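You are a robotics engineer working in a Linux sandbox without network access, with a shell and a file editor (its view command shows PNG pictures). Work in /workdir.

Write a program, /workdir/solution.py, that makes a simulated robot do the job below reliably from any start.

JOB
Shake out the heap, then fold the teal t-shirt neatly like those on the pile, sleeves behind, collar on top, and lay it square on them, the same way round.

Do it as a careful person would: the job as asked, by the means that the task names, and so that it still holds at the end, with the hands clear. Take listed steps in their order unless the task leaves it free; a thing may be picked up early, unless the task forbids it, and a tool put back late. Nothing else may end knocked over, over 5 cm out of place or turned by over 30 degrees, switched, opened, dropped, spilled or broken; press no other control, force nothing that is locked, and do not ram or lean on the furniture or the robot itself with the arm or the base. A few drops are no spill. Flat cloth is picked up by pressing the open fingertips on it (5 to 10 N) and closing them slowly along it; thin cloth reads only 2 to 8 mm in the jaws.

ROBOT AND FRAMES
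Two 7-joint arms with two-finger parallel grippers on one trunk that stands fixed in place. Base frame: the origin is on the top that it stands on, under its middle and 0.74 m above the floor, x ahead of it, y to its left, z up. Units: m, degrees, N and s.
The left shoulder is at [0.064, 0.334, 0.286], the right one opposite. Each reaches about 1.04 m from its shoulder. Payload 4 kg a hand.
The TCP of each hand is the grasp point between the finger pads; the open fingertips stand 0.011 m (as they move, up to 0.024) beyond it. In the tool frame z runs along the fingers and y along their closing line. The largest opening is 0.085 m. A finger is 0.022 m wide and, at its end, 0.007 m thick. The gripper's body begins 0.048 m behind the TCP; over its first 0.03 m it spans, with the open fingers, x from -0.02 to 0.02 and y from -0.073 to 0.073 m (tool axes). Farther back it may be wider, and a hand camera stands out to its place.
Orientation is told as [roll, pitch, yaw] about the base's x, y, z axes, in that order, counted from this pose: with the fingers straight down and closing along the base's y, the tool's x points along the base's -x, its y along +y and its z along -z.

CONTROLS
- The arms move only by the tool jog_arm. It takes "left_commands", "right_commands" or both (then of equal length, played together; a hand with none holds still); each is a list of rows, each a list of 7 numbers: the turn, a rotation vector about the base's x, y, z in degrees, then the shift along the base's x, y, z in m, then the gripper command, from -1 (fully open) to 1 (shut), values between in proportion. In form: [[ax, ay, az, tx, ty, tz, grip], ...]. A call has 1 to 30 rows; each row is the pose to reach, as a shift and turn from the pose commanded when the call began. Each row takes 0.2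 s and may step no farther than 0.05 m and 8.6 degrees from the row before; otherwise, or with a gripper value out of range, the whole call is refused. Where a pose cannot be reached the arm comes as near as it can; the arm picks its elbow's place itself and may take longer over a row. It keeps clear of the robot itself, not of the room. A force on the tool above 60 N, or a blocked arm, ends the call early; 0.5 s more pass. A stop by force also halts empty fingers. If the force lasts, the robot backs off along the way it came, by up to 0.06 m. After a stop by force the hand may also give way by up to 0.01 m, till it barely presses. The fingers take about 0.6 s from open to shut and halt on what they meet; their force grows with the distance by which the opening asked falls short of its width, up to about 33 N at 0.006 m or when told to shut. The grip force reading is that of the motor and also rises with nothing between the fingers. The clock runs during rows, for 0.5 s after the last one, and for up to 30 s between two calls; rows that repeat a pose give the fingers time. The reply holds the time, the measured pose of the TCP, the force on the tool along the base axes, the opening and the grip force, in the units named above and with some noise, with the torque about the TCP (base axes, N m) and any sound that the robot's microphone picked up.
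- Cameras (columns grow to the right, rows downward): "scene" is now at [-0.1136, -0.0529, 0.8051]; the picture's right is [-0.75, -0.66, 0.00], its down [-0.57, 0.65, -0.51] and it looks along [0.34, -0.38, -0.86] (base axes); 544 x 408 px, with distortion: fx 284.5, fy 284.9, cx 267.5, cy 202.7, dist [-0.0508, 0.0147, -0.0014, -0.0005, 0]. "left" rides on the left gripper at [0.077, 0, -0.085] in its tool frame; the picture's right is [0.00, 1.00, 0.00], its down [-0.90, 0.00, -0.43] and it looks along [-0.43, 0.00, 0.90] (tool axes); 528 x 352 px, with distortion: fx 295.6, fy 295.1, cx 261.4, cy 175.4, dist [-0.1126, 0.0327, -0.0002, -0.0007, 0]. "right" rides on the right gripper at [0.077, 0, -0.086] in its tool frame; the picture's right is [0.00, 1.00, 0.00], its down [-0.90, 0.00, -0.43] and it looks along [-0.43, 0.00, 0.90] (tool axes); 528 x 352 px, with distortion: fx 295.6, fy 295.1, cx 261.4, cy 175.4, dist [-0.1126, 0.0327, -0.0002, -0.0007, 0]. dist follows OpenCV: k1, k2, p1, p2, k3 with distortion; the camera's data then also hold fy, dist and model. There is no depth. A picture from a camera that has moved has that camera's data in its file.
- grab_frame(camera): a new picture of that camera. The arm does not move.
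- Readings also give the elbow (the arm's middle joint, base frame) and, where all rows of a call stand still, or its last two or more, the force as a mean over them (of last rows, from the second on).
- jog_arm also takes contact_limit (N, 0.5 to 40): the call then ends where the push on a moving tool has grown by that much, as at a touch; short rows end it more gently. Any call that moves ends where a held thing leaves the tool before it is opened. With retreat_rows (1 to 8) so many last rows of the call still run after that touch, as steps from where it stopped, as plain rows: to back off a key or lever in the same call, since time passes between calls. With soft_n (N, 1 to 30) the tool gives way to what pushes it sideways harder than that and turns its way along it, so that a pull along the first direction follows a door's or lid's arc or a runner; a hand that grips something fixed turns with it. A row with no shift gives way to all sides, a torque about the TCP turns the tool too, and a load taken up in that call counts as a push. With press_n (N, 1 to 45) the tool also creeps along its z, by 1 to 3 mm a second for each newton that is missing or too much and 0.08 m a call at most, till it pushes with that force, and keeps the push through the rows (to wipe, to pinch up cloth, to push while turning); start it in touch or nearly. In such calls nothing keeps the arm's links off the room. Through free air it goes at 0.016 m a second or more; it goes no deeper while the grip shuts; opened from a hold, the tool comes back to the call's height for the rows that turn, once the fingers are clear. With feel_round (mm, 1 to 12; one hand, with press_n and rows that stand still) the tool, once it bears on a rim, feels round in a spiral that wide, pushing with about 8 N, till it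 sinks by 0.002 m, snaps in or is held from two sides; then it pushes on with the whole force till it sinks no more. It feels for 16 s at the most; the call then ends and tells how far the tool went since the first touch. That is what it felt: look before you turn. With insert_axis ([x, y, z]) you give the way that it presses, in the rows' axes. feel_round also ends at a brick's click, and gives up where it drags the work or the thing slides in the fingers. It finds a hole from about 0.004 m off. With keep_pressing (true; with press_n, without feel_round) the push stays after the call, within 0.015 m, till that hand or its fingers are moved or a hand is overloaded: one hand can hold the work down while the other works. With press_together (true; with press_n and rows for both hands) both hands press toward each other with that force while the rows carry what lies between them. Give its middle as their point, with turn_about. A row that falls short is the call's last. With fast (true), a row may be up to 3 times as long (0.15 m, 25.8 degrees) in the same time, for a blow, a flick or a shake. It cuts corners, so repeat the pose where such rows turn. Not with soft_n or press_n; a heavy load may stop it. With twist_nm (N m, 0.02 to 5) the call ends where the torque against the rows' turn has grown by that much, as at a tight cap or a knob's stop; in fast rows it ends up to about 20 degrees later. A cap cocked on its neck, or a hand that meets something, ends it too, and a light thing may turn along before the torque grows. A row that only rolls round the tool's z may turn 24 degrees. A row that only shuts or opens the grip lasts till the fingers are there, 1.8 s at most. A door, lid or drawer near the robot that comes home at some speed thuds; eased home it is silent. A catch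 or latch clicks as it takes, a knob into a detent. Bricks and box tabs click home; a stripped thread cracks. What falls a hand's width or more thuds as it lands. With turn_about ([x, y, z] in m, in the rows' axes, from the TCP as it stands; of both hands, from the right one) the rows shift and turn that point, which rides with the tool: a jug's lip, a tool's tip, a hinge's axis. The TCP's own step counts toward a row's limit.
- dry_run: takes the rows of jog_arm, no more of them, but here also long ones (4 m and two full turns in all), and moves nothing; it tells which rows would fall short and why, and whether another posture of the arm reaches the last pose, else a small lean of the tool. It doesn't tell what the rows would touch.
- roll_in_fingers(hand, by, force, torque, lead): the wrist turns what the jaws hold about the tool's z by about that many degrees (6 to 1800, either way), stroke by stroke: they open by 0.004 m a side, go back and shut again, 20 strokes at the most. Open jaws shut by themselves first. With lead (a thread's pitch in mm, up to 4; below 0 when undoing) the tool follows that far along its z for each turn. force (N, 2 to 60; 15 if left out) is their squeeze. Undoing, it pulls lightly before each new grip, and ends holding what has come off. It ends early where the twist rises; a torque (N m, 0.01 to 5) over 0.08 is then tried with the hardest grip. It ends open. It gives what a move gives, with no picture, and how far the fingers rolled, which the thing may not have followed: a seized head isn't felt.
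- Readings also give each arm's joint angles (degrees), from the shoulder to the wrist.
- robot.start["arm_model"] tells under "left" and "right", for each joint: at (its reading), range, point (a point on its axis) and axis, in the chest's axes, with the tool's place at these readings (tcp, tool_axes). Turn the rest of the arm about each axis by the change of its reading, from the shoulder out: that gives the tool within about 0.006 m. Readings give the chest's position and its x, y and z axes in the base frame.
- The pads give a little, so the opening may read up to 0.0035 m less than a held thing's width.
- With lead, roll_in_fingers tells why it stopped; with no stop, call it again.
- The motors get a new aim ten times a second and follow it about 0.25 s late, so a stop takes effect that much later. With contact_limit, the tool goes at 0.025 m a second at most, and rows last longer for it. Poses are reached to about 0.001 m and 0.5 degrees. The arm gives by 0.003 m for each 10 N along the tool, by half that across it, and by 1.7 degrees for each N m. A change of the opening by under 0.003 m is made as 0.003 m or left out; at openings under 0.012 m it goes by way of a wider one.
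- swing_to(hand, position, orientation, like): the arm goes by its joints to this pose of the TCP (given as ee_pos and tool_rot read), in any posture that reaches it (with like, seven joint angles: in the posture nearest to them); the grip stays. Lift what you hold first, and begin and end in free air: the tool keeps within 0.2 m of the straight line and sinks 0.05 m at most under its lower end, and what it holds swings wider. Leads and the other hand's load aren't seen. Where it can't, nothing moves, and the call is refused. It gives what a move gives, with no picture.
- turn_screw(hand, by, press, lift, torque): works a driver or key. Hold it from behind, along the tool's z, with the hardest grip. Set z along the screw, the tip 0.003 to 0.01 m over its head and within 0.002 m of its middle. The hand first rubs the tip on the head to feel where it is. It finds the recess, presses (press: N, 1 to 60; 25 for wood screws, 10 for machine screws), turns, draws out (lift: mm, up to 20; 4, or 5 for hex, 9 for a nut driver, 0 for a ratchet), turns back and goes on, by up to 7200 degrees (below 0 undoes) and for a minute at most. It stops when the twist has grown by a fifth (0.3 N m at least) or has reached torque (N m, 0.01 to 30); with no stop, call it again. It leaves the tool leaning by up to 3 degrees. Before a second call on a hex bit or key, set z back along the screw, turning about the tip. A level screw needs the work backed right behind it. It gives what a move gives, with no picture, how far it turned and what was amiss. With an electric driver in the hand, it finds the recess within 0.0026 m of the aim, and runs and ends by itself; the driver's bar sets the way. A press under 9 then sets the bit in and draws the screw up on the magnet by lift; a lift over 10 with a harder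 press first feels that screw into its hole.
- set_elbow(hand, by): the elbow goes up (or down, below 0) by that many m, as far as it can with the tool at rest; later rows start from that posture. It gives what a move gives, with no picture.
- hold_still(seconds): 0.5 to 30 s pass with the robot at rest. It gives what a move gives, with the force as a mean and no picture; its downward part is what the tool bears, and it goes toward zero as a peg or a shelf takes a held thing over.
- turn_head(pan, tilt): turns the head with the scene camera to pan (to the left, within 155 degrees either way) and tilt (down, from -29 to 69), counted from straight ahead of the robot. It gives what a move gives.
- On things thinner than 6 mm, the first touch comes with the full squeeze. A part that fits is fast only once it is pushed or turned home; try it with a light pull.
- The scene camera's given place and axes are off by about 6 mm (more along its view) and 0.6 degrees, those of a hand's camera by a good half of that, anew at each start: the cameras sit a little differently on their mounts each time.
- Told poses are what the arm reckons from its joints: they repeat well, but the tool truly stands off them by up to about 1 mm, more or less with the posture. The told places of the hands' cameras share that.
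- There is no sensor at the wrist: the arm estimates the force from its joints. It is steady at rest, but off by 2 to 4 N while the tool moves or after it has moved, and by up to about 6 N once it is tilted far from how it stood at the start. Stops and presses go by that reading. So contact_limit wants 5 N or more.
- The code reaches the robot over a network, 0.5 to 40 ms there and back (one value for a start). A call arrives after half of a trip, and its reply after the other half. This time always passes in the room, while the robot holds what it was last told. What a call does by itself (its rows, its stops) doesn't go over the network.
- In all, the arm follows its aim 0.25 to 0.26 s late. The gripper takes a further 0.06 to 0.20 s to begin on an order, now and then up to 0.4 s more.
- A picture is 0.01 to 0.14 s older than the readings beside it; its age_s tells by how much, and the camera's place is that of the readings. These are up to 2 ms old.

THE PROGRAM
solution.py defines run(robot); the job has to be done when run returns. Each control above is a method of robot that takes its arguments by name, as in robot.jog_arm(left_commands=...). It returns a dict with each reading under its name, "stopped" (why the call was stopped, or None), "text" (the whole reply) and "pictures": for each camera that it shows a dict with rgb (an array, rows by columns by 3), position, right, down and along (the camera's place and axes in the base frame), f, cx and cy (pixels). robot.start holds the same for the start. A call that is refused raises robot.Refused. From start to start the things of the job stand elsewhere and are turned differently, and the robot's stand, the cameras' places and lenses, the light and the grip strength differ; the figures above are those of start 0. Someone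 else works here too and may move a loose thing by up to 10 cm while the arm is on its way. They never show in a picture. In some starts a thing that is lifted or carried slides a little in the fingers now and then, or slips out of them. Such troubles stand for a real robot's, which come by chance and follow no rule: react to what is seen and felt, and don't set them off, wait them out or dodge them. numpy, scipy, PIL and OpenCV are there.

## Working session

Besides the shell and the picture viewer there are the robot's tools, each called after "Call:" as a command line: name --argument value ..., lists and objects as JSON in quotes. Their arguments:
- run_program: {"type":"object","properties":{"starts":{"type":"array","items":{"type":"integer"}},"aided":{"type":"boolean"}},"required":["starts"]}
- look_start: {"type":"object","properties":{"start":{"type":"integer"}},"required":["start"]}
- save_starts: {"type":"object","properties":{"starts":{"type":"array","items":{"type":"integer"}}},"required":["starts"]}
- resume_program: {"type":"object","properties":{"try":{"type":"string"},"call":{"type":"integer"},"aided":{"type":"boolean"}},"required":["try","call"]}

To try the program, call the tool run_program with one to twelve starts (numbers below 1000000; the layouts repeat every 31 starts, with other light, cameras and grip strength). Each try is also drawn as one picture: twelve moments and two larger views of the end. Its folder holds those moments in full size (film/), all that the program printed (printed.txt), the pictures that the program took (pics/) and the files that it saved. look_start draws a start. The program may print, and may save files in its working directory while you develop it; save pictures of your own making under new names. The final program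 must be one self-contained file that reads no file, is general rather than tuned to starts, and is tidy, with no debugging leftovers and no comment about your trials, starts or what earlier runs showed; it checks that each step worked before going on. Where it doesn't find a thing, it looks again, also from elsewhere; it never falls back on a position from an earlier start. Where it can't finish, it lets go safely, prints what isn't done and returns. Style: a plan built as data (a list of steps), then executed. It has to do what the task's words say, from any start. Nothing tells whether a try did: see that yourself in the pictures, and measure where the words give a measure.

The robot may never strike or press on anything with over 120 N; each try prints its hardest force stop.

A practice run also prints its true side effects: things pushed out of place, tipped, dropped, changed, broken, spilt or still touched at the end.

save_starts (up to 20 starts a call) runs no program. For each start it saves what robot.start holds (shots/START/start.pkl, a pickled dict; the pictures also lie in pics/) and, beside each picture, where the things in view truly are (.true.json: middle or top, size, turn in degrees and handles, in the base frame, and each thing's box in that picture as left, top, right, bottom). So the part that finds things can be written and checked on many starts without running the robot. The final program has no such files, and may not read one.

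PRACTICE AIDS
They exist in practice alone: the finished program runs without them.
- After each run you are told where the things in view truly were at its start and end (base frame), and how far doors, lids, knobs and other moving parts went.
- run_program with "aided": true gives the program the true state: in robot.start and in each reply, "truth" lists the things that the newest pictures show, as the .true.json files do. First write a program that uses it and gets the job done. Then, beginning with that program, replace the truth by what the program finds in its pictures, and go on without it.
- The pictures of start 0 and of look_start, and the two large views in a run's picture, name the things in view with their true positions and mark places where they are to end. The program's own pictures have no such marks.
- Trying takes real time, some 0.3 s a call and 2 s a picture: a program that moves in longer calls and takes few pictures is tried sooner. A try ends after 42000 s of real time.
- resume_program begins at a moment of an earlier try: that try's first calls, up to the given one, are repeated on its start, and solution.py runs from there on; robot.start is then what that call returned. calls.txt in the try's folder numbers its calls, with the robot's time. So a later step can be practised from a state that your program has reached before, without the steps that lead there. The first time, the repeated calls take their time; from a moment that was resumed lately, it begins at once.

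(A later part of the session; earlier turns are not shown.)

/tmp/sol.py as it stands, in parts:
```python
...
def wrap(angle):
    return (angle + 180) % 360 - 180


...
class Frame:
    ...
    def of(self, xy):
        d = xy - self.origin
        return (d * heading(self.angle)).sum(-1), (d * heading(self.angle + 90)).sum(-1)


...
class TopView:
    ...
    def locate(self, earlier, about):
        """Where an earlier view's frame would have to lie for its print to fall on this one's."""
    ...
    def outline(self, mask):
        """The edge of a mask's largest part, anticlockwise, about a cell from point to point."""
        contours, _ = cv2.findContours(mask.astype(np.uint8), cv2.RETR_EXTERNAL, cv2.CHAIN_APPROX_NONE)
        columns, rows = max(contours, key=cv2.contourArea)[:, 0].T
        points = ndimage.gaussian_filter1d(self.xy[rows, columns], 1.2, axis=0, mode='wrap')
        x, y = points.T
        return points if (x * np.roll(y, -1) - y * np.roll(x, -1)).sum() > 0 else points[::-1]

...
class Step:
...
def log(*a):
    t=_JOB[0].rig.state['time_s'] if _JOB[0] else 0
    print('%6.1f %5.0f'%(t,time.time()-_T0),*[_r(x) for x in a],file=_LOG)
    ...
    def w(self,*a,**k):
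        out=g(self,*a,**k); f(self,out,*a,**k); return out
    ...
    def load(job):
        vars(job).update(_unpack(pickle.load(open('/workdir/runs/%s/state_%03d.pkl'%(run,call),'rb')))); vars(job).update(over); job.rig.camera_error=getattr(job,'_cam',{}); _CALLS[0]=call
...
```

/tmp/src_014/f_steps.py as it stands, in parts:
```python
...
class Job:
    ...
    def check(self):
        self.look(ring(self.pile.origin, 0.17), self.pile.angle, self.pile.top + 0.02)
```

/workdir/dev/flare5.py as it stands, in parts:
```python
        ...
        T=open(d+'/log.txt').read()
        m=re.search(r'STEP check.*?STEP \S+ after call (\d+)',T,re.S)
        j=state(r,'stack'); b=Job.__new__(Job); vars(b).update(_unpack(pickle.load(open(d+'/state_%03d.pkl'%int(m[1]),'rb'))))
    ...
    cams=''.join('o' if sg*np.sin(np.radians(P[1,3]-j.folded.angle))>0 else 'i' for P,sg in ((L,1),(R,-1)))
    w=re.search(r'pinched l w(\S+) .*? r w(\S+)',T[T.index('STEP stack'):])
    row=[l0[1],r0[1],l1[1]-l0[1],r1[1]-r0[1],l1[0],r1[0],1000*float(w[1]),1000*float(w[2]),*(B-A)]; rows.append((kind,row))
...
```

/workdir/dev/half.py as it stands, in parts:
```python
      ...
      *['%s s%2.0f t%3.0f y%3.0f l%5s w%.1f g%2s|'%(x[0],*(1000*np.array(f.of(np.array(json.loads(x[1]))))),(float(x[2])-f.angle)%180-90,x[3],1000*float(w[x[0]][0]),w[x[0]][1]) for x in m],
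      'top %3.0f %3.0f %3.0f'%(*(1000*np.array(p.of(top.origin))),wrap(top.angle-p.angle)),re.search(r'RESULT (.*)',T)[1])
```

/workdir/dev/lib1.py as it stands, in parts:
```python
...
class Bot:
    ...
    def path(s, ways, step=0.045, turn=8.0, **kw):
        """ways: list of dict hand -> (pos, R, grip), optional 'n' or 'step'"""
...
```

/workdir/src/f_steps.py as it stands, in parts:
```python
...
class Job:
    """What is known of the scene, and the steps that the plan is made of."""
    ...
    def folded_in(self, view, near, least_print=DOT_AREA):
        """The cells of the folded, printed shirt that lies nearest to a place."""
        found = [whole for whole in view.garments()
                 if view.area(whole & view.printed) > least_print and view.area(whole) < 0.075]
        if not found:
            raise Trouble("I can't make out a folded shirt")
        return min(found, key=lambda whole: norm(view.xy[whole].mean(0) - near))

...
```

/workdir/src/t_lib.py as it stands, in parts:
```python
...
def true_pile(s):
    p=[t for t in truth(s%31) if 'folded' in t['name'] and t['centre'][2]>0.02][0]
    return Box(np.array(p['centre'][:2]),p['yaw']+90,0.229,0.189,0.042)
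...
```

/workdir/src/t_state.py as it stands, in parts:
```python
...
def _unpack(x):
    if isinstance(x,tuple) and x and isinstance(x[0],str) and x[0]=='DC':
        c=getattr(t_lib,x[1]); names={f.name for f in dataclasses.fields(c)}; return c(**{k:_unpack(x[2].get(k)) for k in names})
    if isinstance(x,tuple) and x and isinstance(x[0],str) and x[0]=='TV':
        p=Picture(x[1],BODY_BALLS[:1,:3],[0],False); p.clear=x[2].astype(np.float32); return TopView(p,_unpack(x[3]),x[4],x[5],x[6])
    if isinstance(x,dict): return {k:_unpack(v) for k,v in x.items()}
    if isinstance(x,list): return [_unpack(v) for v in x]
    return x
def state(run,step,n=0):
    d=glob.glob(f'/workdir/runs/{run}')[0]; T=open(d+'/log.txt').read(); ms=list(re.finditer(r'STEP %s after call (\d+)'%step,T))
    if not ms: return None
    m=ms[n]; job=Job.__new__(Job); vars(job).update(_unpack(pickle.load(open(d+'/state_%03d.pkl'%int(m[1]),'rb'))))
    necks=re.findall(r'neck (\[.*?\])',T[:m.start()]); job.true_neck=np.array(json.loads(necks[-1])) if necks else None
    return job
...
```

View /workdir/pics/v.png

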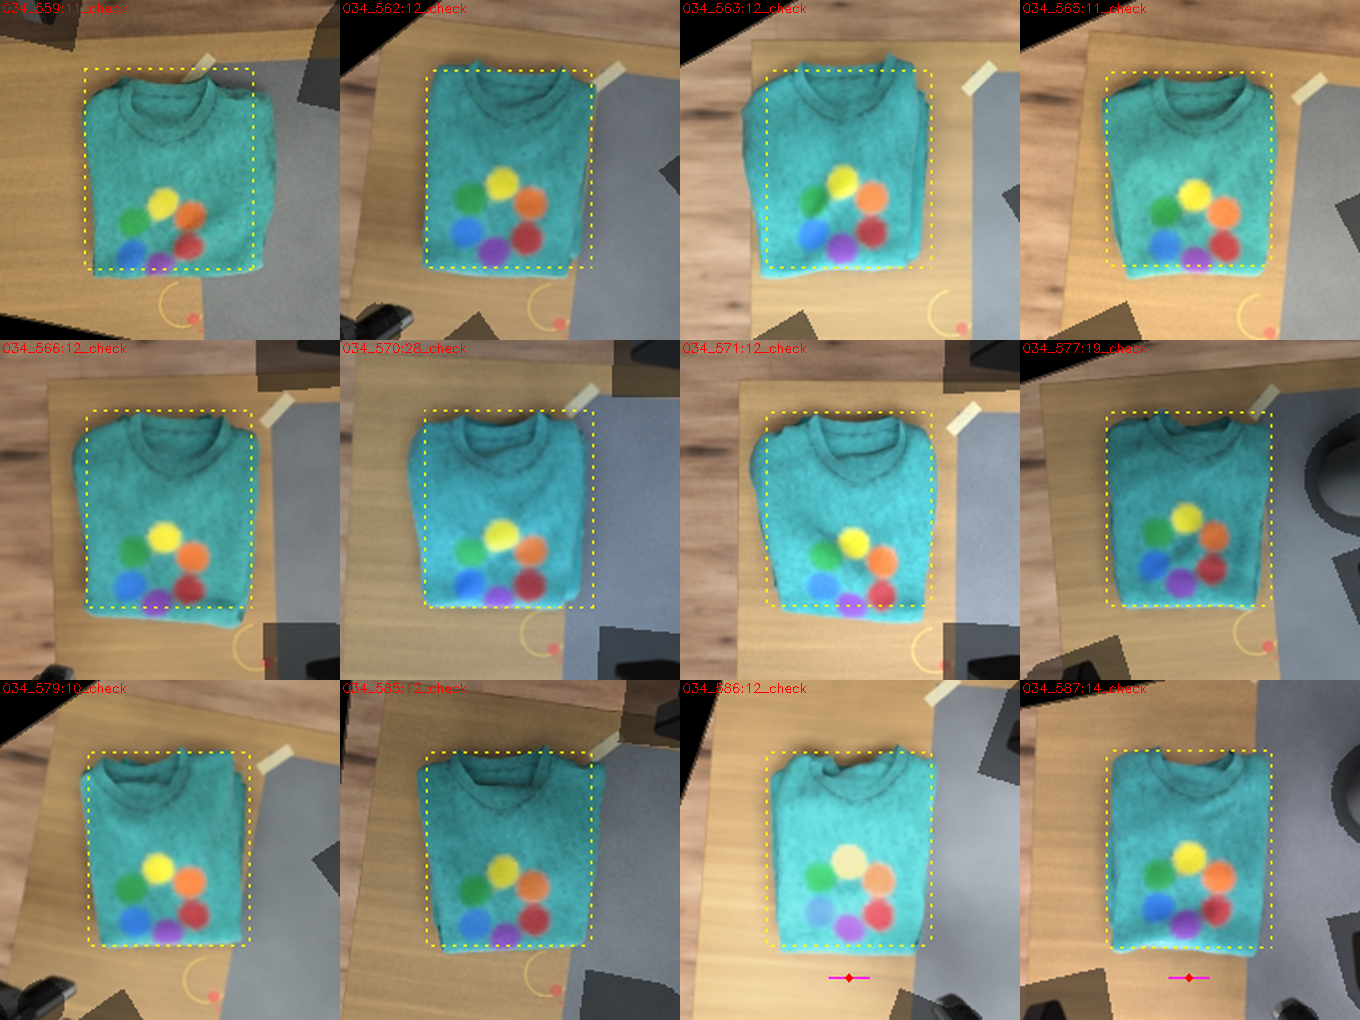

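```bash
cd /workdir; for r in 570 577 585; do echo == $r; awk '/STEP measure/{c++} c==1' runs/034_start$r/log.txt | grep -E "outline|pinched|box|TROUBLE|STEP half|route|regrip" | head -19 | cut -c1-170; done; python3 - <<'P'
import cv2,numpy as np,glob
rows=[]
for r in (570,577,585):
    fs=sorted(glob.glob('runs/034_start%d/v*.png'%r))
    i=[k for k,f in enumerate(fs) if 'measure' in f][0]
    sel=[f for f in fs[i:i+6] if 'fetch' not in f][:4]; print(sel)
    rows.append(np.hstack([cv2.resize(cv2.imread(f)[70:350,70:350],(400,400)) for f in sel]))
cv2.imwrite('pics/v.png',np.vstack(rows))
P
```

```text
== 570
 213.4  1287    outline s 0.0 0.441 0.03:-115/109 0.06:-151/163 0.12:-203/222 0.18:-174/204 0.24:-156/160 0.30:-157/157 0.36:-158/154 0.40:-159/155
 213.4  1287    route 8.8 r at [0.168, 0.254] yaw 14 lean 24/36 l at [0.481, 0.269] yaw 14 lean 0/35
 233.1  1355    pinched l w0.0027 g38 z0.026 F[-1.9, 2.5, 8.9] r w0.0036 g23 z0.028 F[1.6, -1.4, 12.6]
 246.5  1444    outline s 0.001 0.444 0.03:-114/78 0.06:-152/78 0.12:-202/75 0.18:-174/73 0.24:-156/76 0.30:-157/78 0.36:-158/80 0.40:-159/82
 246.5  1444    route 1.7 r at [0.262, -0.134] yaw 14 lean 0/19 l at [0.545, -0.027] yaw 14 lean 0/46
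 261.8  1495    pinched l w0.0027 g37 z0.027 F[0.4, -1.4, 4.3] r w0.0023 g37 z0.026 F[-0.6, -0.7, 9.4]
 288.9  1587    outline s 0.004 0.445 0.03:-75/89 0.06:-78/86 0.12:-84/82 0.18:-90/80 0.24:-92/82 0.30:-92/80 0.36:-88/82 0.40:-88/84
 288.9  1587    outline s -0.0 0.443 0.03:-68/98 0.06:-70/94 0.12:-78/89 0.18:-84/86 0.24:-86/88 0.30:-87/85 0.36:-84/86 0.40:-85/88
 288.9  1587 STEP half after call 102
 288.9  1587    outline s 0.0 0.439 0.03:-77/89 0.06:-78/86 0.12:-83/83 0.18:-88/82 0.24:-88/86 0.30:-87/85 0.36:-82/88 0.40:-81/91
 288.9  1588    route 9.7 l at [0.126, 0.099] yaw 87 lean 6/11 r at [0.152, -0.03] yaw 297 lean 6/11
 318.1  1685    pinched l w0.0017 g37 z0.028 F[-0.9, -1.8, 5.9] r w0.0032 g37 z0.029 F[1.0, 2.3, 6.8]
 328.8  1811    box [0.517, -0.21] -87.308 0.22 0.186 sticks 0.0
 337.6  1818    box [0.514, 0.098] 22.381 0.222 0.204 sticks 0.001
 337.6  1818 TROUBLE it hasn't come out the size of those on the pile -> unfold l w0.0853 g0 z0.396 F[1.2, 0.3, 0.3] r w0.0853 g0 z0.270 F[-0.4, -0.3, 0.5]
 339.4  1824    route 10.1 l at [0.572, 0.192] yaw 112 lean 0/32 r at [0.621, 0.073] yaw 292 lean 6/28
 360.9  1932    pinched l w0.0040 g24 z0.032 F[1.2, -2.2, 7.6] r w0.0027 g37 z0.031 F[-0.2, -1.6, 7.6]
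 382.0  2255    route 6.1 l at [0.508, 0.275] yaw 130 lean 0/19 r at [0.614, 0.15] yaw 100 lean 18/30
 400.3  2361    pinched l w0.0032 g23 z0.029 F[-1.1, 0.2, 8.0] r w0.0048 g34 z0.030 F[-0.4, 0.4, 7.2]
== 577
 219.1  1555    outline s -0.0 0.429 0.03:-123/112 0.06:-177/165 0.12:-192/195 0.18:-158/179 0.24:-157/158 0.30:-156/156 0.36:-156/156 0.40:-159/157
 219.1  1555    route 2.8 r at [0.454, -0.356] yaw 342 lean 0/35 l at [0.188, -0.23] yaw 342 lean 12/35
 232.5  1609    pinched l w0.0025 g42 z0.027 F[-0.9, -1.4, 5.9] r w0.0029 g42 z0.028 F[0.0, -0.2, 8.2]
 245.0  1702    outline s 0.0 0.439 0.03:-123/75 0.06:-175/75 0.12:-193/73 0.18:-158/75 0.24:-157/79 0.30:-157/83 0.36:-155/87 0.40:-159/85
 245.0  1702    route 1.1 r at [0.573, 0.004] yaw 342 lean 0/46 l at [0.285, 0.061] yaw 342 lean 0/29
 258.7  1772    pinched l w0.0036 g42 z0.027 F[0.5, 0.0, 1.4] r w0.0032 g42 z0.029 F[1.9, 1.0, 4.9]
 274.4  1873    outline s 0.007 0.447 0.03:-69/77 0.06:-73/77 0.12:-75/75 0.18:-75/75 0.24:-77/75 0.30:-77/75 0.36:-73/75 0.40:-81/73
 274.4  1873    outline s -0.0 0.441 0.03:-68/80 0.06:-71/80 0.12:-73/77 0.18:-73/76 0.24:-76/74 0.30:-77/75 0.36:-74/75 0.40:-82/72
 274.4  1873 STEP half after call 101
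 274.4  1873    outline s -0.0 0.439 0.03:-72/76 0.06:-74/77 0.12:-75/75 0.18:-75/74 0.24:-77/73 0.30:-76/76 0.36:-74/76 0.40:-80/73
 274.4  1873    route 9.5 r at [0.569, -0.263] yaw 236 lean 0/22 l at [0.613, -0.149] yaw 446 lean 12/18
 299.1  1952    pinched l w0.0032 g42 z0.028 F[-2.8, 0.5, 6.9] r w0.0036 g42 z0.028 F[-0.6, 2.6, 7.2]
 309.9  2110    box [0.224, -0.467] -139.493 0.215 0.183 sticks 0.0
 322.7  2121    box [0.218, -0.078] 162.902 0.254 0.167 sticks 0.0
 322.7  2121 TROUBLE it hasn't come out the size of those on the pile -> unfold l w0.0220 g0 z0.270 F[0.2, -0.3, -0.4] r w0.0853 g0 z0.395 F[1.4, 0.1, -0.3]
 324.5  2127    route 16.1 l at [0.136, 0.014] yaw 43 lean 12/28 r at [0.099, -0.108] yaw 283 lean 6/24
 346.0  2216    pinched l w0.0032 g42 z0.029 F[0.8, 0.4, 6.8] r w0.0036 g42 z0.028 F[2.6, 1.8, 6.2]
 372.0  2526    route 1.4 l at [0.549, -0.066] yaw 268 lean 6/30 r at [0.541, -0.259] yaw 268 lean 0/19
 387.4  2603    pinched l w0.0047 g42 z0.028 F[-1.1, -0.1, 6.6] r w0.0032 g42 z0.030 F[0.6, 1.3, 5.0]
== 585
 221.4  1266    outline s 0.0 0.44 0.03:-113/105 0.06:-151/165 0.12:-225/223 0.18:-186/202 0.24:-154/158 0.30:-156/157 0.36:-157/153 0.40:-159/153
 221.4  1266    route 5.7 r at [0.183, 0.251] yaw 4 lean 18/35 l at [0.492, 0.289] yaw 19 lean 0/35
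 237.0  1326    pinched l w0.0032 g26 z0.027 F[-1.4, 1.6, 1.4] r w0.0044 g15 z0.028 F[1.8, -1.8, 9.9]
 254.3  1429    outline s 0.003 0.443 0.03:-109/62 0.06:-151/73 0.12:-225/71 0.18:-183/69 0.24:-155/71 0.30:-155/77 0.36:-157/79 0.40:-159/80
 254.3  1429    route 3.3 r at [0.326, -0.158] yaw 19 lean 0/19 l at [0.588, 0.001] yaw 19 lean 0/35
 272.3  1493    pinched l w0.0024 g26 z0.026 F[-0.4, -1.2, 3.7] r w0.0024 g26 z0.026 F[1.4, -1.5, 5.7]
 287.6  1570    outline s 0.004 0.443 0.03:-73/64 0.06:-80/73 0.12:-80/72 0.18:-84/72 0.24:-88/72 0.30:-88/78 0.36:-90/80 0.40:-92/80
 287.6  1570    outline s 0.0 0.441 0.03:-66/73 0.06:-71/82 0.12:-72/80 0.18:-77/80 0.24:-81/79 0.30:-82/84 0.36:-85/85 0.40:-89/85
 287.6  1570 STEP half after call 102
 287.6  1570    outline s -0.0 0.439 0.03:-71/69 0.06:-76/78 0.12:-75/77 0.18:-79/77 0.24:-82/78 0.30:-82/84 0.36:-83/87 0.40:-87/87
 287.6  1570    route 6.7 l at [0.154, 0.075] yaw 94 lean 0/11 r at [0.205, -0.038] yaw 289 lean 6/22
 315.9  1681 TROUBLE the left hand caught no cloth -> None l w0.0000 g20 z0.028 F[0.3, 2.6, 7.4] r w0.0044 g26 z0.028 F[1.7, 0.0, 7.3]
 319.7  1748 STEP half after call 112
 319.7  1748    outline s -0.0 0.438 0.03:-71/69 0.06:-76/78 0.12:-75/77 0.18:-79/77 0.24:-82/78 0.30:-82/84 0.36:-83/87 0.40:-87/87
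 319.7  1748    route 6.3 l at [0.16, 0.077] yaw 94 lean 0/11 r at [0.21, -0.036] yaw 289 lean 6/22
 331.3  1829    pinched l w0.0036 g26 z0.029 F[0.1, 0.5, 8.2] r w0.0044 g26 z0.028 F[0.1, 0.8, 7.9]
 342.4  1974    box [0.536, -0.208] -82.108 0.218 0.185 sticks 0.0
 351.6  1981    box [0.534, 0.133] 26.77 0.219 0.173 sticks 0.0
 351.6  1982    route 13.0 l at [0.422, 0.152] yaw 118 lean 15/46 r at [0.479, 0.046] yaw 118 lean 26/40
['runs/034_start570/v07_measure.png', 'runs/034_start570/v08_leftside.png', 'runs/034_start570/v09_rightside.png', 'runs/034_start570/v11_size.png']
['runs/034_start577/v07_measure.png', 'runs/034_start577/v08_leftside.png', 'runs/034_start577/v09_rightside.png', 'runs/034_start577/v11_size.png']
['runs/034_start585/v06_measure.png', 'runs/034_start585/v07_measure.png', 'runs/034_start585/v08_leftside.png', 'runs/034_start585/v09_rightside.png']
```

View /workdir/pics/v.png

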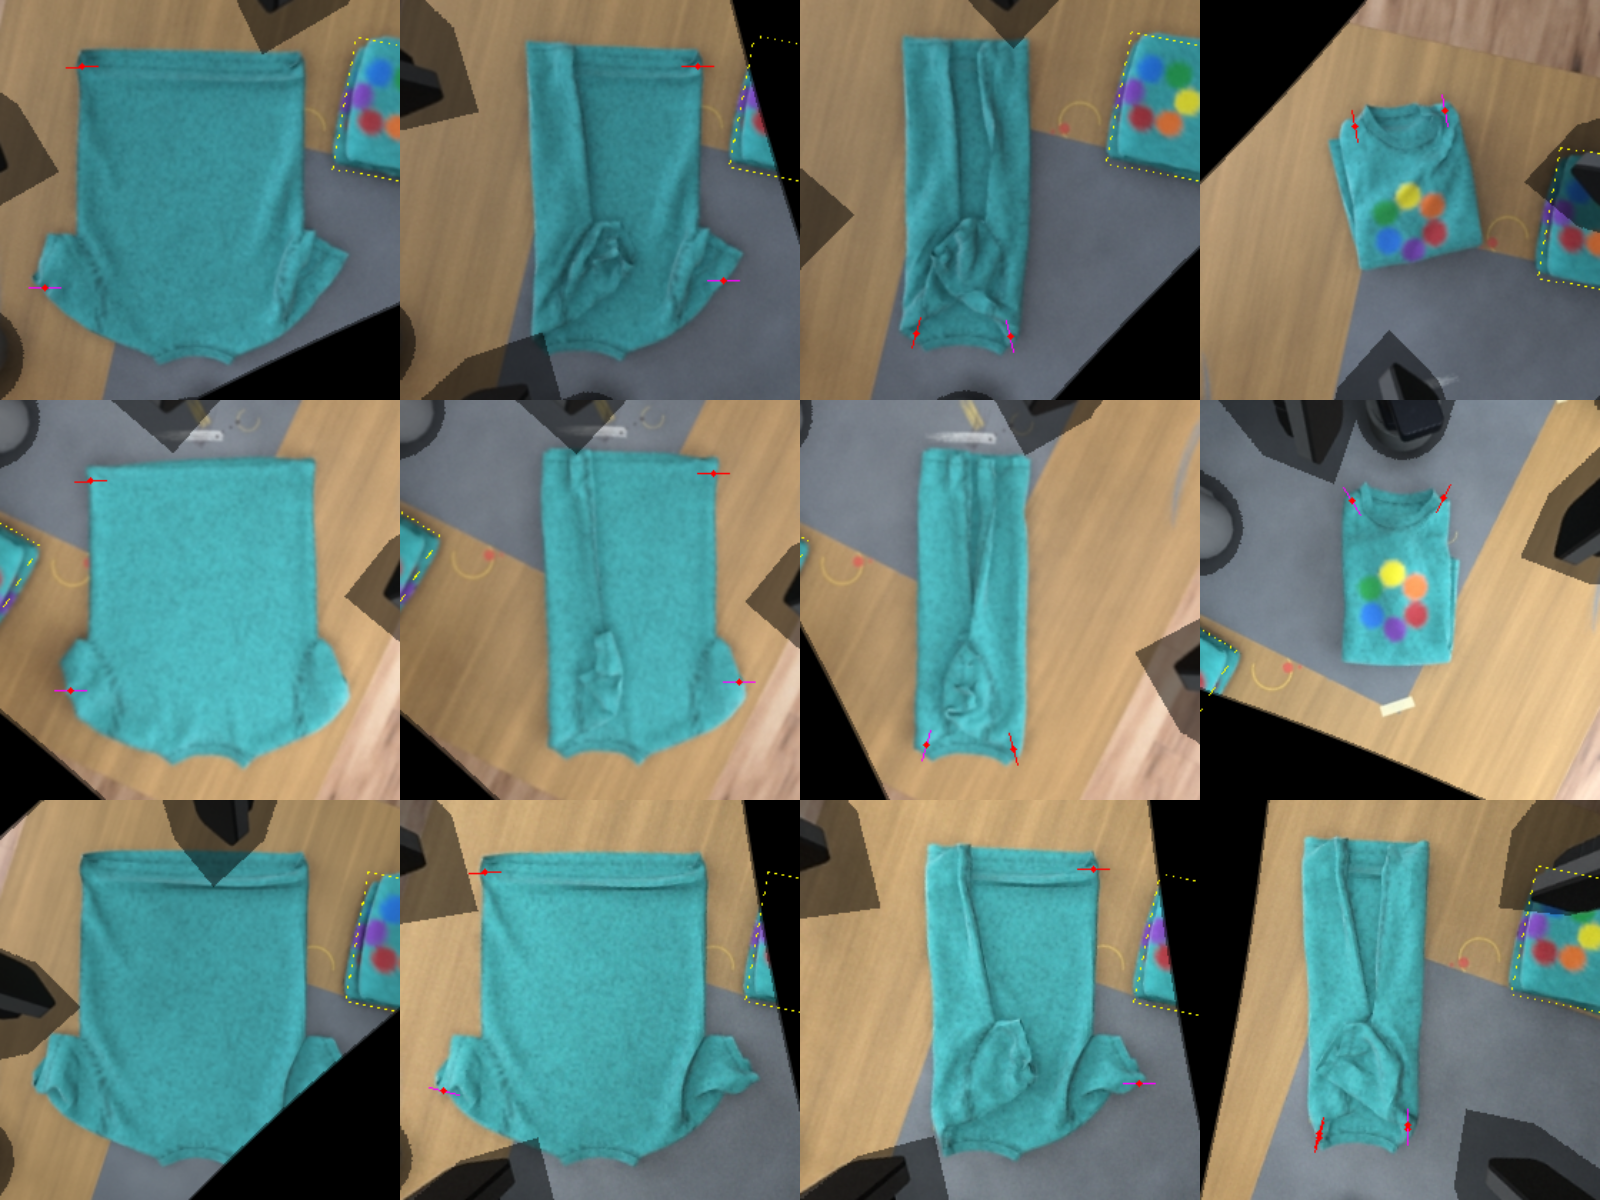

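```bash
cd /workdir/src; export PYTHONPATH=.:../dev:$PYTHONPATH; cat > ../dev/ends.py <<'P'
"""table folds: size before the carry, edges after it (against the measured pile)"""
from t_state import *
from t_state import _unpack
G={}
for d in sorted(sum([glob.glob('/workdir/runs/'+g) for g in sys.argv[1:]],[])):
    r=os.path.basename(d); lay=int(r.split('start')[1])%31
    try:
        T=open(d+'/log.txt').read()
        m=re.search(r'STEP check.*?STEP \S+ after call (\d+)',T,re.S)
        a=state(r,'stack'); b=Job.__new__(Job); vars(b).update(_unpack(pickle.load(open(d+'/state_%03d.pkl'%int(m[1]),'rb'))))
        v=b.view; s,t=b.pile.of(v.outline(b.folded_in(v,b.pile.origin))); res=eval(re.search(r'RESULT (.*)',T)[1])
    except Exception as e: continue
    kind='B' if a.on_pile else 'D' if lay==14 else 'F' if wrap(a.pile.angle-a.folded.angle)<0 else 'K'
    H=T[:T.index('STEP stack')]; H=H[H.rindex('STEP half'):]; w=re.search(r'pinched l w(\S+) .*? r w(\S+)',H); strip=float(re.search(r'outline s \S+ (\S+)',H)[1])
    pr=a.view.locate(a.pile_view,a.folded)[0]
    row=1000*np.array([a.pile.length,a.pile.width,strip,float(w[1]),float(w[2]),a.folded.length,a.folded.of(pr.origin)[0]+a.folded.length/2,s.min(),s.max(),res[1]-s.min(),t[s>0].max(),t[s>0].min(),t[s<-0.07].max(),t[s<-0.07].min(),res[2],res[3]/1000]); G.setdefault(kind,[]).append(row)
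    print(kind,r.replace('start',''),'L%2d'%lay,'pile %3.0f %3.0f strip %3.0f w %3.1f %3.1f len %3.0f pr %3.0f | s %4.0f %3.0f pr %3.0f sh %3.0f %4.0f fold %3.0f %4.0f aside %3.0f turn %2.0f'%tuple(row))
np.set_printoptions(linewidth=200,suppress=True)
for k,v in G.items(): print(k+'~',len(v),np.median(v,0).round(),'\n'+k+'~ sd',np.std(v,0).round())
P
OMP_NUM_THREADS=1 python3 ../dev/ends.py '02[89]_*' '03[0134]_*' 2>&1 | sort -s -k1,1 | cut -c1-150
```

```text
B 028_344 L 3 pile 219 185 strip 408 w 2.7 6.5 len 233 pr 165 | s -112 128 pr 144 sh 104  -86 fold  97  -84 aside  16 turn  5
B 028_357 L16 pile 222 188 strip 422 w 4.0 2.7 len 236 pr 111 | s -112 116 pr  98 sh  88 -114 fold  78 -116 aside  71 turn 16
B 028_359 L18 pile 221 187 strip 397 w 3.2 3.5 len 235 pr 136 | s -124 111 pr 124 sh 102  -92 fold  96  -86 aside   2 turn -3
B 029_374 L 2 pile 221 188 strip 406 w 4.0 4.0 len 235 pr 148 | s -116 125 pr 138 sh  98  -98 fold  92  -90 aside  16 turn  2
B 029_375 L 3 pile 219 185 strip 409 w 2.9 4.3 len 233 pr 147 | s -110 128 pr 136 sh  92 -120 fold  78  -98 aside   4 turn  1
B 029_388 L16 pile 220 187 strip 402 w 4.0 4.0 len 234 pr 157 | s -110 139 pr 144 sh  94 -124 fold  93 -109 aside   0 turn  0
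B 030_404 L 1 pile 220 185 strip 404 w 3.6 5.2 len 234 pr 133 | s -120 113 pr 124 sh  90 -106 fold  90  -92 aside   2 turn -3
B 030_405 L 2 pile 216 184 strip 416 w 3.5 3.5 len 230 pr 119 | s -108 112 pr 112 sh  86  -92 fold  78  -89 aside   0 turn  1
B 030_406 L 3 pile 215 181 strip 404 w 2.0 4.4 len 229 pr 121 | s -122 115 pr 115 sh 112  -88 fold  92  -82 aside  27 turn 13
B 030_407 L 4 pile 217 183 strip 415 w 3.0 4.2 len 231 pr 124 | s -110 111 pr 114 sh  95  -98 fold  90  -80 aside  -4 turn -4
B 030_409 L 6 pile 218 184 strip 403 w 4.7 4.7 len 232 pr 118 | s -110 116 pr 112 sh  94  -86 fold  88  -80 aside   6 turn -3
B 030_414 L11 pile 222 187 strip 412 w 3.5 3.5 len 236 pr 128 | s -116 112 pr 128 sh  96  -88 fold  88  -92 aside   4 turn  1
B 030_419 L16 pile 225 191 strip 398 w 4.0 6.1 len 239 pr 164 | s -108 134 pr 148 sh  98 -116 fold  82 -104 aside -24 turn -7
B 030_421 L18 pile 217 183 strip 401 w 3.6 3.6 len 231 pr 129 | s -110 116 pr 118 sh  90  -86 fold  78  -82 aside  -8 turn  0
B 030_424 L21 pile 221 186 strip 405 w 2.4 3.6 len 235 pr 130 | s -114 117 pr 122 sh 116  -92 fold 114  -82 aside  12 turn  0
B 030_429 L26 pile 219 186 strip 420 w 3.3 4.1 len 233 pr 116 | s -112 107 pr 106 sh 102 -108 fold  96 -108 aside  10 turn  0
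B 031_437 L 3 pile 218 184 strip 408 w 3.1 4.7 len 232 pr 119 | s -114 103 pr 102 sh 100  -86 fold  86  -81 aside  22 turn  4
B 031_450 L16 pile 219 186 strip 399 w 3.6 3.6 len 245 pr 153 | s -112 128 pr 130 sh  88 -102 fold  76  -83 aside   0 turn  1
B 031_452 L18 pile 220 184 strip 403 w 3.3 3.7 len 236 pr 124 | s -114 113 pr 116 sh  98  -88 fold  98  -80 aside   8 turn -6
B 031_455 L21 pile 214 180 strip 406 w 4.1 4.3 len 228 pr 116 | s -104 106 pr 105 sh  86  -86 fold  75  -80 aside   6 turn  1
B 031_460 L26 pile 222 188 strip 411 w 2.6 4.5 len 236 pr 128 | s -122 102 pr 108 sh 106 -100 fold  93 -100 aside   8 turn  1
B 031_468 L 3 pile 221 186 strip 407 w 3.6 3.9 len 235 pr 123 | s -110 111 pr 108 sh 104 -116 fold  92  -86 aside  14 turn  2
B 031_481 L16 pile 221 187 strip 401 w 2.7 2.0 len 235 pr 136 | s -114 113 pr 116 sh 108 -100 fold  91  -86 aside -10 turn -3
B 034_559 L 1 pile 222 188 strip 416 w 4.3 4.1 len 236 pr 118 | s -120 103 pr 111 sh  94 -118 fold  84 -108 aside   6 turn -1
B 034_562 L 4 pile 221 186 strip 408 w 3.5 4.0 len 235 pr 128 | s -120 119 pr 128 sh  90  -96 fold  96  -82 aside   2 turn -6
B 034_579 L21 pile 215 180 strip 415 w 3.2 3.8 len 229 pr 118 | s -108 109 pr 110 sh  98  -84 fold  80  -80 aside  12 turn  7
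B~ 26 [ 220.  186.  406.    4.    4.  235.  128. -112.  113.  116.   97.  -97.   90.  -86.    6.    0.] 
B~ sd [ 3.  3.  7.  1.  1.  3. 15.  5.  9. 13.  8. 12.  9. 11. 16.  5.]
D 029_386 L14 pile 216 182 strip 438 w 3.6 4.0 len 221 pr 123 | s -110 112 pr 106 sh  94  -94 fold  84  -88 aside   0 turn -1
D~ 1 [ 216.  182.  438.    4.    4.  221.  123. -110.  112.  106.   94.  -94.   84.  -88.    0.   -1.] 
D~ sd [0. 0. 0. 0. 0. 0. 0. 0. 0. 0. 0. 0. 0. 0. 0. 0.]
F 028_346 L 5 pile 220 184 strip 442 w 2.4 3.3 len 233 pr 126 | s -118 106 pr 108 sh 104 -104 fold  81  -94 aside -14 turn -3
F 028_349 L 8 pile 221 185 strip 444 w 2.3 3.5 len 244 pr 138 | s -128 116 pr 126 sh  98 -112 fold  83 -100 aside -14 turn -3
F 028_354 L13 pile 219 184 strip 443 w 1.6 4.8 len 229 pr 137 | s -122 115 pr 126 sh  86 -110 fold  78  -94 aside -14 turn -2
F 029_377 L 5 pile 216 182 strip 440 w 1.9 4.3 len 230 pr 125 | s -116 114 pr 123 sh 106  -94 fold  78  -81 aside  -5 turn  0
F 029_381 L 9 pile 219 184 strip 441 w 3.2 3.2 len 233 pr 133 | s -120 112 pr 120 sh  86 -108 fold  80  -99 aside -12 turn  0
F 030_423 L20 pile 216 183 strip 443 w 3.2 3.7 len 226 pr 117 | s -112 106 pr 108 sh  90 -112 fold  84  -93 aside   2 turn -2
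F 031_442 L 8 pile 217 182 strip 446 w 4.2 4.2 len 236 pr 132 | s -122 106 pr 114 sh 104 -114 fold  85  -94 aside  -0 turn -2
F 031_443 L 9 pile 216 182 strip 442 w 3.6 3.6 len 233 pr 139 | s -114 121 pr 126 sh  88 -106 fold  78  -88 aside  -0 turn  0
F 031_444 L10 pile 219 184 strip 448 w 4.2 4.2 len 212 pr 116 | s -110 104 pr 106 sh  98  -88 fold  86  -80 aside  -0 turn  0
F 031_454 L20 pile 218 184 strip 444 w 2.9 4.0 len 215 pr 120 | s -104 112 pr 110 sh  86 -100 fold  82  -80 aside  -0 turn -2
F 031_456 L22 pile 218 183 strip 436 w 4.0 3.3 len 224 pr 122 | s -110 108 pr 110 sh  92  -88 fold  86  -82 aside   2 turn -2
F 033_534 L 7 pile 217 183 strip 440 w 3.2 3.7 len 233 pr 131 | s -118 114 pr 120 sh 100 -110 fold  79 -100 aside  -0 turn  0
F 033_535 L 8 pile 221 188 strip 443 w 2.8 3.5 len 231 pr 128 | s -124 106 pr 118 sh  88 -116 fold  80 -106 aside  -4 turn -2
F 033_537 L10 pile 215 180 strip 433 w 2.5 3.1 len 226 pr 117 | s -116 101 pr 102 sh 102  -88 fold  82  -84 aside   6 turn  4
F 033_539 L12 pile 220 186 strip 437 w 3.2 3.2 len 232 pr 134 | s -118 116 pr 125 sh 100 -106 fold  82  -83 aside   7 turn  0
F 033_540 L13 pile 220 184 strip 442 w 4.3 3.5 len 214 pr 129 | s -110 112 pr 106 sh 132  -98 fold  88  -86 aside   0 turn  1
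F 033_544 L17 pile 216 184 strip 425 w 3.9 3.9 len 229 pr 129 | s -120 105 pr 114 sh 100 -104 fold  82  -82 aside -18 turn -6
F 033_547 L20 pile 219 185 strip 447 w 3.2 4.0 len 228 pr 126 | s -132 103 pr 112 sh 104  -88 fold  90  -80 aside   8 turn  4
F 033_550 L23 pile 218 183 strip 434 w 2.9 4.0 len 215 pr 120 | s -114 102 pr 104 sh  88  -94 fold  76  -84 aside   0 turn  0
F 033_551 L24 pile 219 184 strip 442 w 3.2 4.5 len 225 pr 124 | s -116 102 pr 104 sh 100 -106 fold  84  -88 aside   4 turn  1
F 033_552 L25 pile 219 184 strip 444 w 3.3 4.5 len 237 pr 128 | s -126 102 pr 110 sh 102 -102 fold  84  -90 aside  -2 turn  0
F 033_554 L27 pile 220 185 strip 451 w 2.9 2.3 len 233 pr 121 | s -124 103 pr  98 sh 110 -108 fold  87  -95 aside   2 turn  0
F 034_563 L 5 pile 220 186 strip 439 w 3.5 3.2 len 235 pr 132 | s -120 124 pr 133 sh 116  -88 fold 100  -80 aside   4 turn  0
F 034_565 L 7 pile 217 182 strip 427 w 2.1 3.2 len 231 pr 126 | s -120 102 pr 116 sh  96  -96 fold  81  -88 aside  -8 turn  0
F 034_566 L 8 pile 221 185 strip 442 w 2.7 3.2 len 243 pr 135 | s -130 106 pr 124 sh 106  -98 fold  92  -92 aside  -1 turn -7
F 034_570 L12 pile 220 186 strip 438 w 3.6 3.2 len 215 pr 116 | s -110 106 pr 109 sh 112  -88 fold  96  -81 aside   6 turn  0
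F 034_571 L13 pile 218 183 strip 440 w 1.9 3.8 len 241 pr 125 | s -126 104 pr 114 sh 108  -96 fold  83  -85 aside -10 turn -4
F 034_585 L27 pile 218 185 strip 438 w 3.6 4.4 len 219 pr 132 | s -114 112 pr 114 sh 102 -108 fold  84  -88 aside   6 turn  3
F~ 28 [ 219.  184.  442.    3.    4.  231.  127. -118.  106.  114.  100. -103.   83.  -88.    0.    0.] 
F~ sd [ 2.  2.  6.  1.  1.  9.  7.  7.  6.  9. 10.  9.  5.  7.  7.  2.]
K 028_341 L 0 pile 215 182 strip 436 w 3.5 3.2 len 221 pr 131 | s -104 121 pr 122 sh 108  -94 fold  83  -77 aside  -9 turn -3
K 028_356 L15 pile 219 185 strip 443 w 3.2 4.0 len 229 pr 143 | s -122 115 pr 132 sh  86  -96 fold  80  -80 aside  -6 turn -3
K 028_360 L19 pile 217 184 strip 449 w 2.3 3.2 len 246 pr 143 | s -118 115 pr 126 sh  88  -94 fold  79  -90 aside -10 turn  1
K 028_369 L28 pile 216 184 strip 432 w 2.9 3.5 len 233 pr 161 | s -116 126 pr 150 sh  84 -114 fold  82  -90 aside -18 turn -6
K 029_372 L 0 pile 215 181 strip 433 w 4.3 4.3 len 226 pr 141 | s -112 121 pr 135 sh  84  -98 fold  78  -87 aside   4 turn  0
K 029_387 L15 pile 215 183 strip 444 w 2.2 3.7 len 234 pr 135 | s -112 117 pr 124 sh  86 -104 fold  80  -88 aside -14 turn -2
K 029_391 L19 pile 220 186 strip 445 w 3.2 2.1 len 243 pr 145 | s -120 113 pr 128 sh  86 -112 fold  78 -104 aside -18 turn -4
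K 029_400 L28 pile 213 182 strip 443 w 4.1 3.2 len 224 pr 138 | s -104 119 pr 122 sh  84  -86 fold  78  -86 aside  -5 turn  2
K 029_401 L29 pile 217 186 strip 434 w 4.0 3.2 len 250 pr 153 | s -124 118 pr 140 sh  86 -102 fold  80  -94 aside -16 turn -1
K 029_402 L30 pile 218 184 strip 436 w 3.5 2.9 len 247 pr 148 | s -120 115 pr 134 sh  94  -86 fold  86  -79 aside  10 turn  3
K 030_431 L28 pile 215 186 strip 441 w 4.2 2.3 len 244 pr 150 | s -116 118 pr 134 sh 102 -104 fold  84  -87 aside   2 turn  1
K 033_536 L 9 pile 219 184 strip 450 w 4.4 4.4 len 225 pr 136 | s -104 124 pr 118 sh 102  -96 fold  92  -86 aside  16 turn  3
K 034_577 L19 pile 215 183 strip 434 w 3.6 3.2 len 223 pr 139 | s -110 108 pr 124 sh  90  -90 fold  82  -78 aside  -2 turn -6
K 034_586 L28 pile 216 185 strip 438 w 2.7 3.2 len 238 pr 139 | s -116 112 pr 129 sh  86  -98 fold  80  -84 aside  -4 turn  0
K 034_587 L29 pile 218 185 strip 439 w 2.9 3.5 len 239 pr 143 | s -119 110 pr 133 sh  90  -90 fold  88  -81 aside  -4 turn -2
K~ 15 [ 216.  184.  439.    4.    3.  234.  143. -116.  117.  129.   86.  -96.   80.  -86.   -5.   -1.] 
K~ sd [ 2.  2.  6.  1.  1. 10.  7.  6.  5.  8.  7.  8.  4.  7. 10.  3.]
```

```bash
cd /workdir/src; export PYTHONPATH=.:../dev:$PYTHONPATH; cat t_lib.py; cat > /tmp/tl.py <<'P'
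from t_state import *
R=[]
for d in sorted(sum([glob.glob('/workdir/runs/'+g) for g in ('024_*','027_*','028_*','032_*','033_*')],[])):
    r=os.path.basename(d); lay=int(r.split('start')[1])%31
    try:
        T=open(d+'/log.txt').read(); a=state(r,'stack')
        m=re.search(r'STEP check.*?neck (\[.*?\]) top (\S+) open (\S+) corners (\[\[.*?\]\])',T,re.S)
        neck=np.array(json.loads(m[1])); C=np.array(json.loads(m[4]))
    except Exception as e: continue
    p=true_pile(lay); s,t=p.of(C[:,:2]); ns,nt=p.of(neck[:2]); o=np.argsort(s)
    kind='B' if a.on_pile else 'D' if lay==14 else 'F' if wrap(a.pile.angle-a.folded.angle)<0 else 'K'
    if a.home: continue
    ps,pt=p.of(a.pile.origin)
    print(kind,r.replace('start',''),'pre %3.0f | true len %3.0f fold %4.0f %4.0f neck %3.0f %3.0f sh s %3.0f %3.0f  t %4.0f %4.0f w %3.0f | pile err %3.0f %3.0f %3.0f'%tuple(1000*np.array([a.folded.length,max(ns,s.max())-s.min(),s[o[0]],s[o[1]],ns,nt,s[o[2]],s[o[3]],t.min(),t.max(),np.ptp(t),ps,pt,wrap(a.pile.angle-p.angle)/1000])),m[2],m[3])
P
python3 /tmp/tl.py | sort -s -k1,1
```

```text
import sys,time,pickle,glob,json; sys.path.insert(0,'/workdir/dev')
from common import truth,loadpic,load
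exec(''.join(open('/workdir/src/'+f).read() for f in ('a_head.py','b_arm.py','c_robot.py','d_vision.py','e_routes.py','f_steps.py','g_plan.py')))
def pic(path):
    return Picture(loadpic(path),BODY_BALLS[:,:3],BODY_BALLS[:,3],'scene' not in path)
def true_pile(s):
    p=[t for t in truth(s%31) if 'folded' in t['name'] and t['centre'][2]>0.02][0]
    return Box(np.array(p['centre'][:2]),p['yaw']+90,0.229,0.189,0.042)
def draw(v,*masks):
    im=v.rgb[...,::-1].astype(np.uint8).copy()
    for m,c in zip(masks,[(0,0,255),(255,0,0),(0,255,255),(255,0,255),(255,255,255)]):
        im[m&~v.morph(m,cv2.MORPH_ERODE,0.001)]=c
    return np.ascontiguousarray(im[::-1,::-1])
from mont import montTraceback (most recent call last):
  File "/tmp/tl.py", line 11, in <module>
    kind='B' if a.on_pile else 'D' if lay==14 else 'F' if wrap(a.pile.angle-a.folded.angle)<0 else 'K'
                ^^^^^^^^^
AttributeError: 'NoneType' object has no attribute 'on_pile'
```

```bash
cd /workdir/src; export PYTHONPATH=.:../dev:$PYTHONPATH; sed -i "s/a=state(r,'stack')/a=state(r,'stack'); a.on_pile/" /tmp/tl.py; python3 /tmp/tl.py | sort -s -k1,1
```

```text
B 027_311 pre 221 | true len 225 fold -110 -106 neck 114   8 sh s  90 109  t  -91  106 w 197 | pile err   1  -1  -0 0.076 0.3
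B 027_312 pre 220 | true len 209 fold -118 -108 neck  84  27 sh s  70  91  t  -94  104 w 198 | pile err  -3  -2   0 0.079 0.27
B 027_313 pre 218 | true len 195 fold -114 -111 neck  80  38 sh s  60  81  t  -79  113 w 192 | pile err  -4   1  -1 0.086 0.26
B 027_314 pre 222 | true len 203 fold -115 -110 neck  89 -16 sh s  72  80  t -112   98 w 210 | pile err  -2  -1  -0 0.079 0.29
B 027_316 pre 218 | true len 202 fold -107 -102 neck  95 -11 sh s  76  82  t -115   96 w 212 | pile err  -2  -2   1 0.079 0.27
B 027_321 pre 221 | true len 201 fold -111 -108 neck  90  12 sh s  65  83  t  -93  110 w 204 | pile err  -2  -2  -0 0.078 0.28
B 027_326 pre 222 | true len 215 fold -109 -108 neck 107   2 sh s  88 102  t -104   96 w 200 | pile err  -2  -2  -0 0.078 0.29
B 027_328 pre 224 | true len 219 fold -112 -109 neck 107   8 sh s  70  89  t -131   88 w 219 | pile err  -3  -0  -0 0.079 0.31
B 027_331 pre 218 | true len 199 fold -107 -102 neck  91  20 sh s  85  92  t  -79  104 w 183 | pile err  -3   0   0 0.083 0.27
B 027_336 pre 221 | true len 212 fold -114 -112 neck  97 -18 sh s  75  88  t  -94   99 w 193 | pile err  -2  -0  -1 0.081 0.28
B 028_344 pre 233 | true len 239 fold -118 -108 neck 119  18 sh s 114 121  t  -84   95 w 179 | pile err  -3  -1   0 0.074 0.31
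B 028_357 pre 236 | true len 225 fold -112  -88 neck 113  83 sh s  92 113  t -121   83 w 204 | pile err  -2  -1  -1 0.08 0.31
B 028_359 pre 235 | true len 227 fold -122 -115 neck 105  -6 sh s  92  97  t  -89   99 w 188 | pile err  -2  -0  -0 0.077 0.3
B 032_497 pre 237 | true len 222 fold -115 -113 neck 106  -3 sh s  92  96  t  -82  100 w 182 | pile err  -2  -1  -0 0.076 0.3
B 032_502 pre 236 | true len 221 fold -112 -106 neck 109 -14 sh s  86 107  t -111   96 w 207 | pile err  -3  -1  -0 0.082 0.29
B 032_517 pre 240 | true len 213 fold -114 -106 neck  99  21 sh s  81  98  t  -82  128 w 211 | pile err  -3  -0  -0 0.08 0.3
B 032_522 pre 241 | true len 226 fold -106  -76 neck 120 -33 sh s 103 108  t  -92  114 w 206 | pile err  -1  -0   0 0.084 0.34
D 024_262 pre 216 | true len 220 fold -116 -112 neck  88 -18 sh s 101 104  t  -92   80 w 172 | pile err  -3  -2   0 0.081 0.26
F 024_253 pre 221 | true len 214 fold -115 -111 neck  99  -2 sh s  61  76  t -107  106 w 213 | pile err  -2  -1  -1 0.082 0.28
F 024_256 pre 214 | true len 209 fold -109 -103 neck 100 -14 sh s  86  87  t  -97   89 w 185 | pile err  -3  -1  -0 0.075 0.26
F 024_258 pre 207 | true len 207 fold -119 -105 neck  88 -26 sh s  79  83  t -108   83 w 191 | pile err  -1   0  -0 0.081 0.25
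F 024_261 pre 222 | true len 209 fold -118 -109 neck  92 -22 sh s  69  75  t  -99   97 w 196 | pile err  -3  -0  -0 0.082 0.26
F 024_270 pre 208 | true len 195 fold -107 -106 neck  89 -16 sh s  67  84  t -100  101 w 200 | pile err  -2  -1   0 0.085 0.25
F 027_322 pre 225 | true len 214 fold -118 -112 neck  97 -10 sh s  67  81  t  -96  103 w 199 | pile err  -3  -2  -1 0.078 0.28
F 028_346 pre 233 | true len 219 fold -118 -116 neck 101 -22 sh s  75  93  t  -98  102 w 200 | pile err  -2  -1  -0 0.083 0.28
F 028_349 pre 244 | true len 237 fold -125 -122 neck 111 -15 sh s  84  89  t -109   98 w 208 | pile err  -3  -0  -0 0.076 0.33
F 028_354 pre 229 | true len 229 fold -123 -118 neck 107 -18 sh s  87 101  t -116   66 w 182 | pile err  -2  -0  -1 0.083 0.29
F 032_501 pre 224 | true len 216 fold -119 -114 neck  97   2 sh s  72  79  t  -85  106 w 191 | pile err  -3  -2  -1 0.08 0.28
F 032_504 pre 225 | true len 217 fold -120 -113 neck  96  -3 sh s  77  78  t  -98   96 w 194 | pile err  -2  -1  -1 0.076 0.28
F 032_505 pre 233 | true len 227 fold -115 -107 neck 112   8 sh s  77  97  t  -94  115 w 209 | pile err  -2   0  -1 0.083 0.32
F 032_508 pre 226 | true len 220 fold -122 -105 neck  98 -16 sh s  66  92  t -133  109 w 242 | pile err  -3  -1  -1 0.074 0.32
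F 032_516 pre 224 | true len 220 fold -110 -107 neck 110   9 sh s  95  95  t  -93   93 w 186 | pile err  -3  -1   0 0.08 0.28
F 033_534 pre 233 | true len 231 fold -119 -115 neck 112   3 sh s  87  87  t -116  100 w 216 | pile err  -2  -0  -1 0.075 0.32
F 033_535 pre 231 | true len 229 fold -130 -113 neck  98  -4 sh s  76  86  t -115   88 w 202 | pile err   2   0  -0 0.078 0.28
F 033_537 pre 226 | true len 215 fold -120 -110 neck  95  11 sh s  70  87  t  -88  103 w 191 | pile err  -3   0   0 0.078 0.27
F 033_539 pre 232 | true len 227 fold -115 -114 neck 112   8 sh s  87  91  t -112  100 w 212 | pile err  -3  -2  -0 0.077 0.29
F 033_540 pre 214 | true len 217 fold -113 -100 neck 104  13 sh s  69  91  t  -95  134 w 228 | pile err  -3   0  -1 0.084 0.3
F 033_544 pre 229 | true len 220 fold -122 -113 neck  98 -30 sh s  85  86  t -108   92 w 201 | pile err  -1  -1  -0 0.081 0.29
F 033_547 pre 228 | true len 211 fold -130 -127 neck  80  26 sh s  72  81  t  -77   97 w 174 | pile err  -4   0  -0 0.076 0.26
F 033_550 pre 215 | true len 202 fold -113 -111 neck  88   1 sh s  85  88  t  -92   86 w 179 | pile err  -3  -1  -0 0.083 0.25
F 033_551 pre 225 | true len 212 fold -119 -114 neck  93  12 sh s  80  81  t -108   98 w 206 | pile err  -3  -1  -0 0.076 0.28
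F 033_552 pre 237 | true len 219 fold -129 -123 neck  90  -3 sh s  68  74  t -103  105 w 208 | pile err  -0  -1  -0 0.075 0.29
F 033_554 pre 233 | true len 211 fold -124 -122 neck  87   8 sh s  59  62  t -103  112 w 215 | pile err  -3   0  -0 0.075 0.29
K 024_267 pre 215 | true len 201 fold -104 -103 neck  97   0 sh s  92  96  t -106  102 w 209 | pile err  -3  -1  -1 0.075 0.27
K 024_268 pre 212 | true len 200 fold -110 -105 neck  90  -9 sh s  77  90  t  -98   86 w 184 | pile err  -2  -1  -0 0.087 0.25
K 028_341 pre 221 | true len 224 fold -109  -94 neck 115   3 sh s 109 111  t  -90   78 w 169 | pile err  -1  -1   1 0.082 0.28
K 028_356 pre 229 | true len 224 fold -120 -110 neck 104 -11 sh s  99 101  t  -95   83 w 178 | pile err  -4  -3   1 0.084 0.27
K 028_369 pre 233 | true len 233 fold -111 -105 neck 122 -30 sh s 100 119  t -126   84 w 211 | pile err  -2  -0   0 0.077 0.32
K 032_515 pre 248 | true len 238 fold -124 -109 neck 115 -31 sh s  82 100  t -120   99 w 219 | pile err  -2  -1  -1 0.085 0.34
K 033_536 pre 225 | true len 221 fold -103  -80 neck 118   0 sh s  97 112  t  -89   95 w 184 | pile err  -0  -0  -0 0.081 0.29
```

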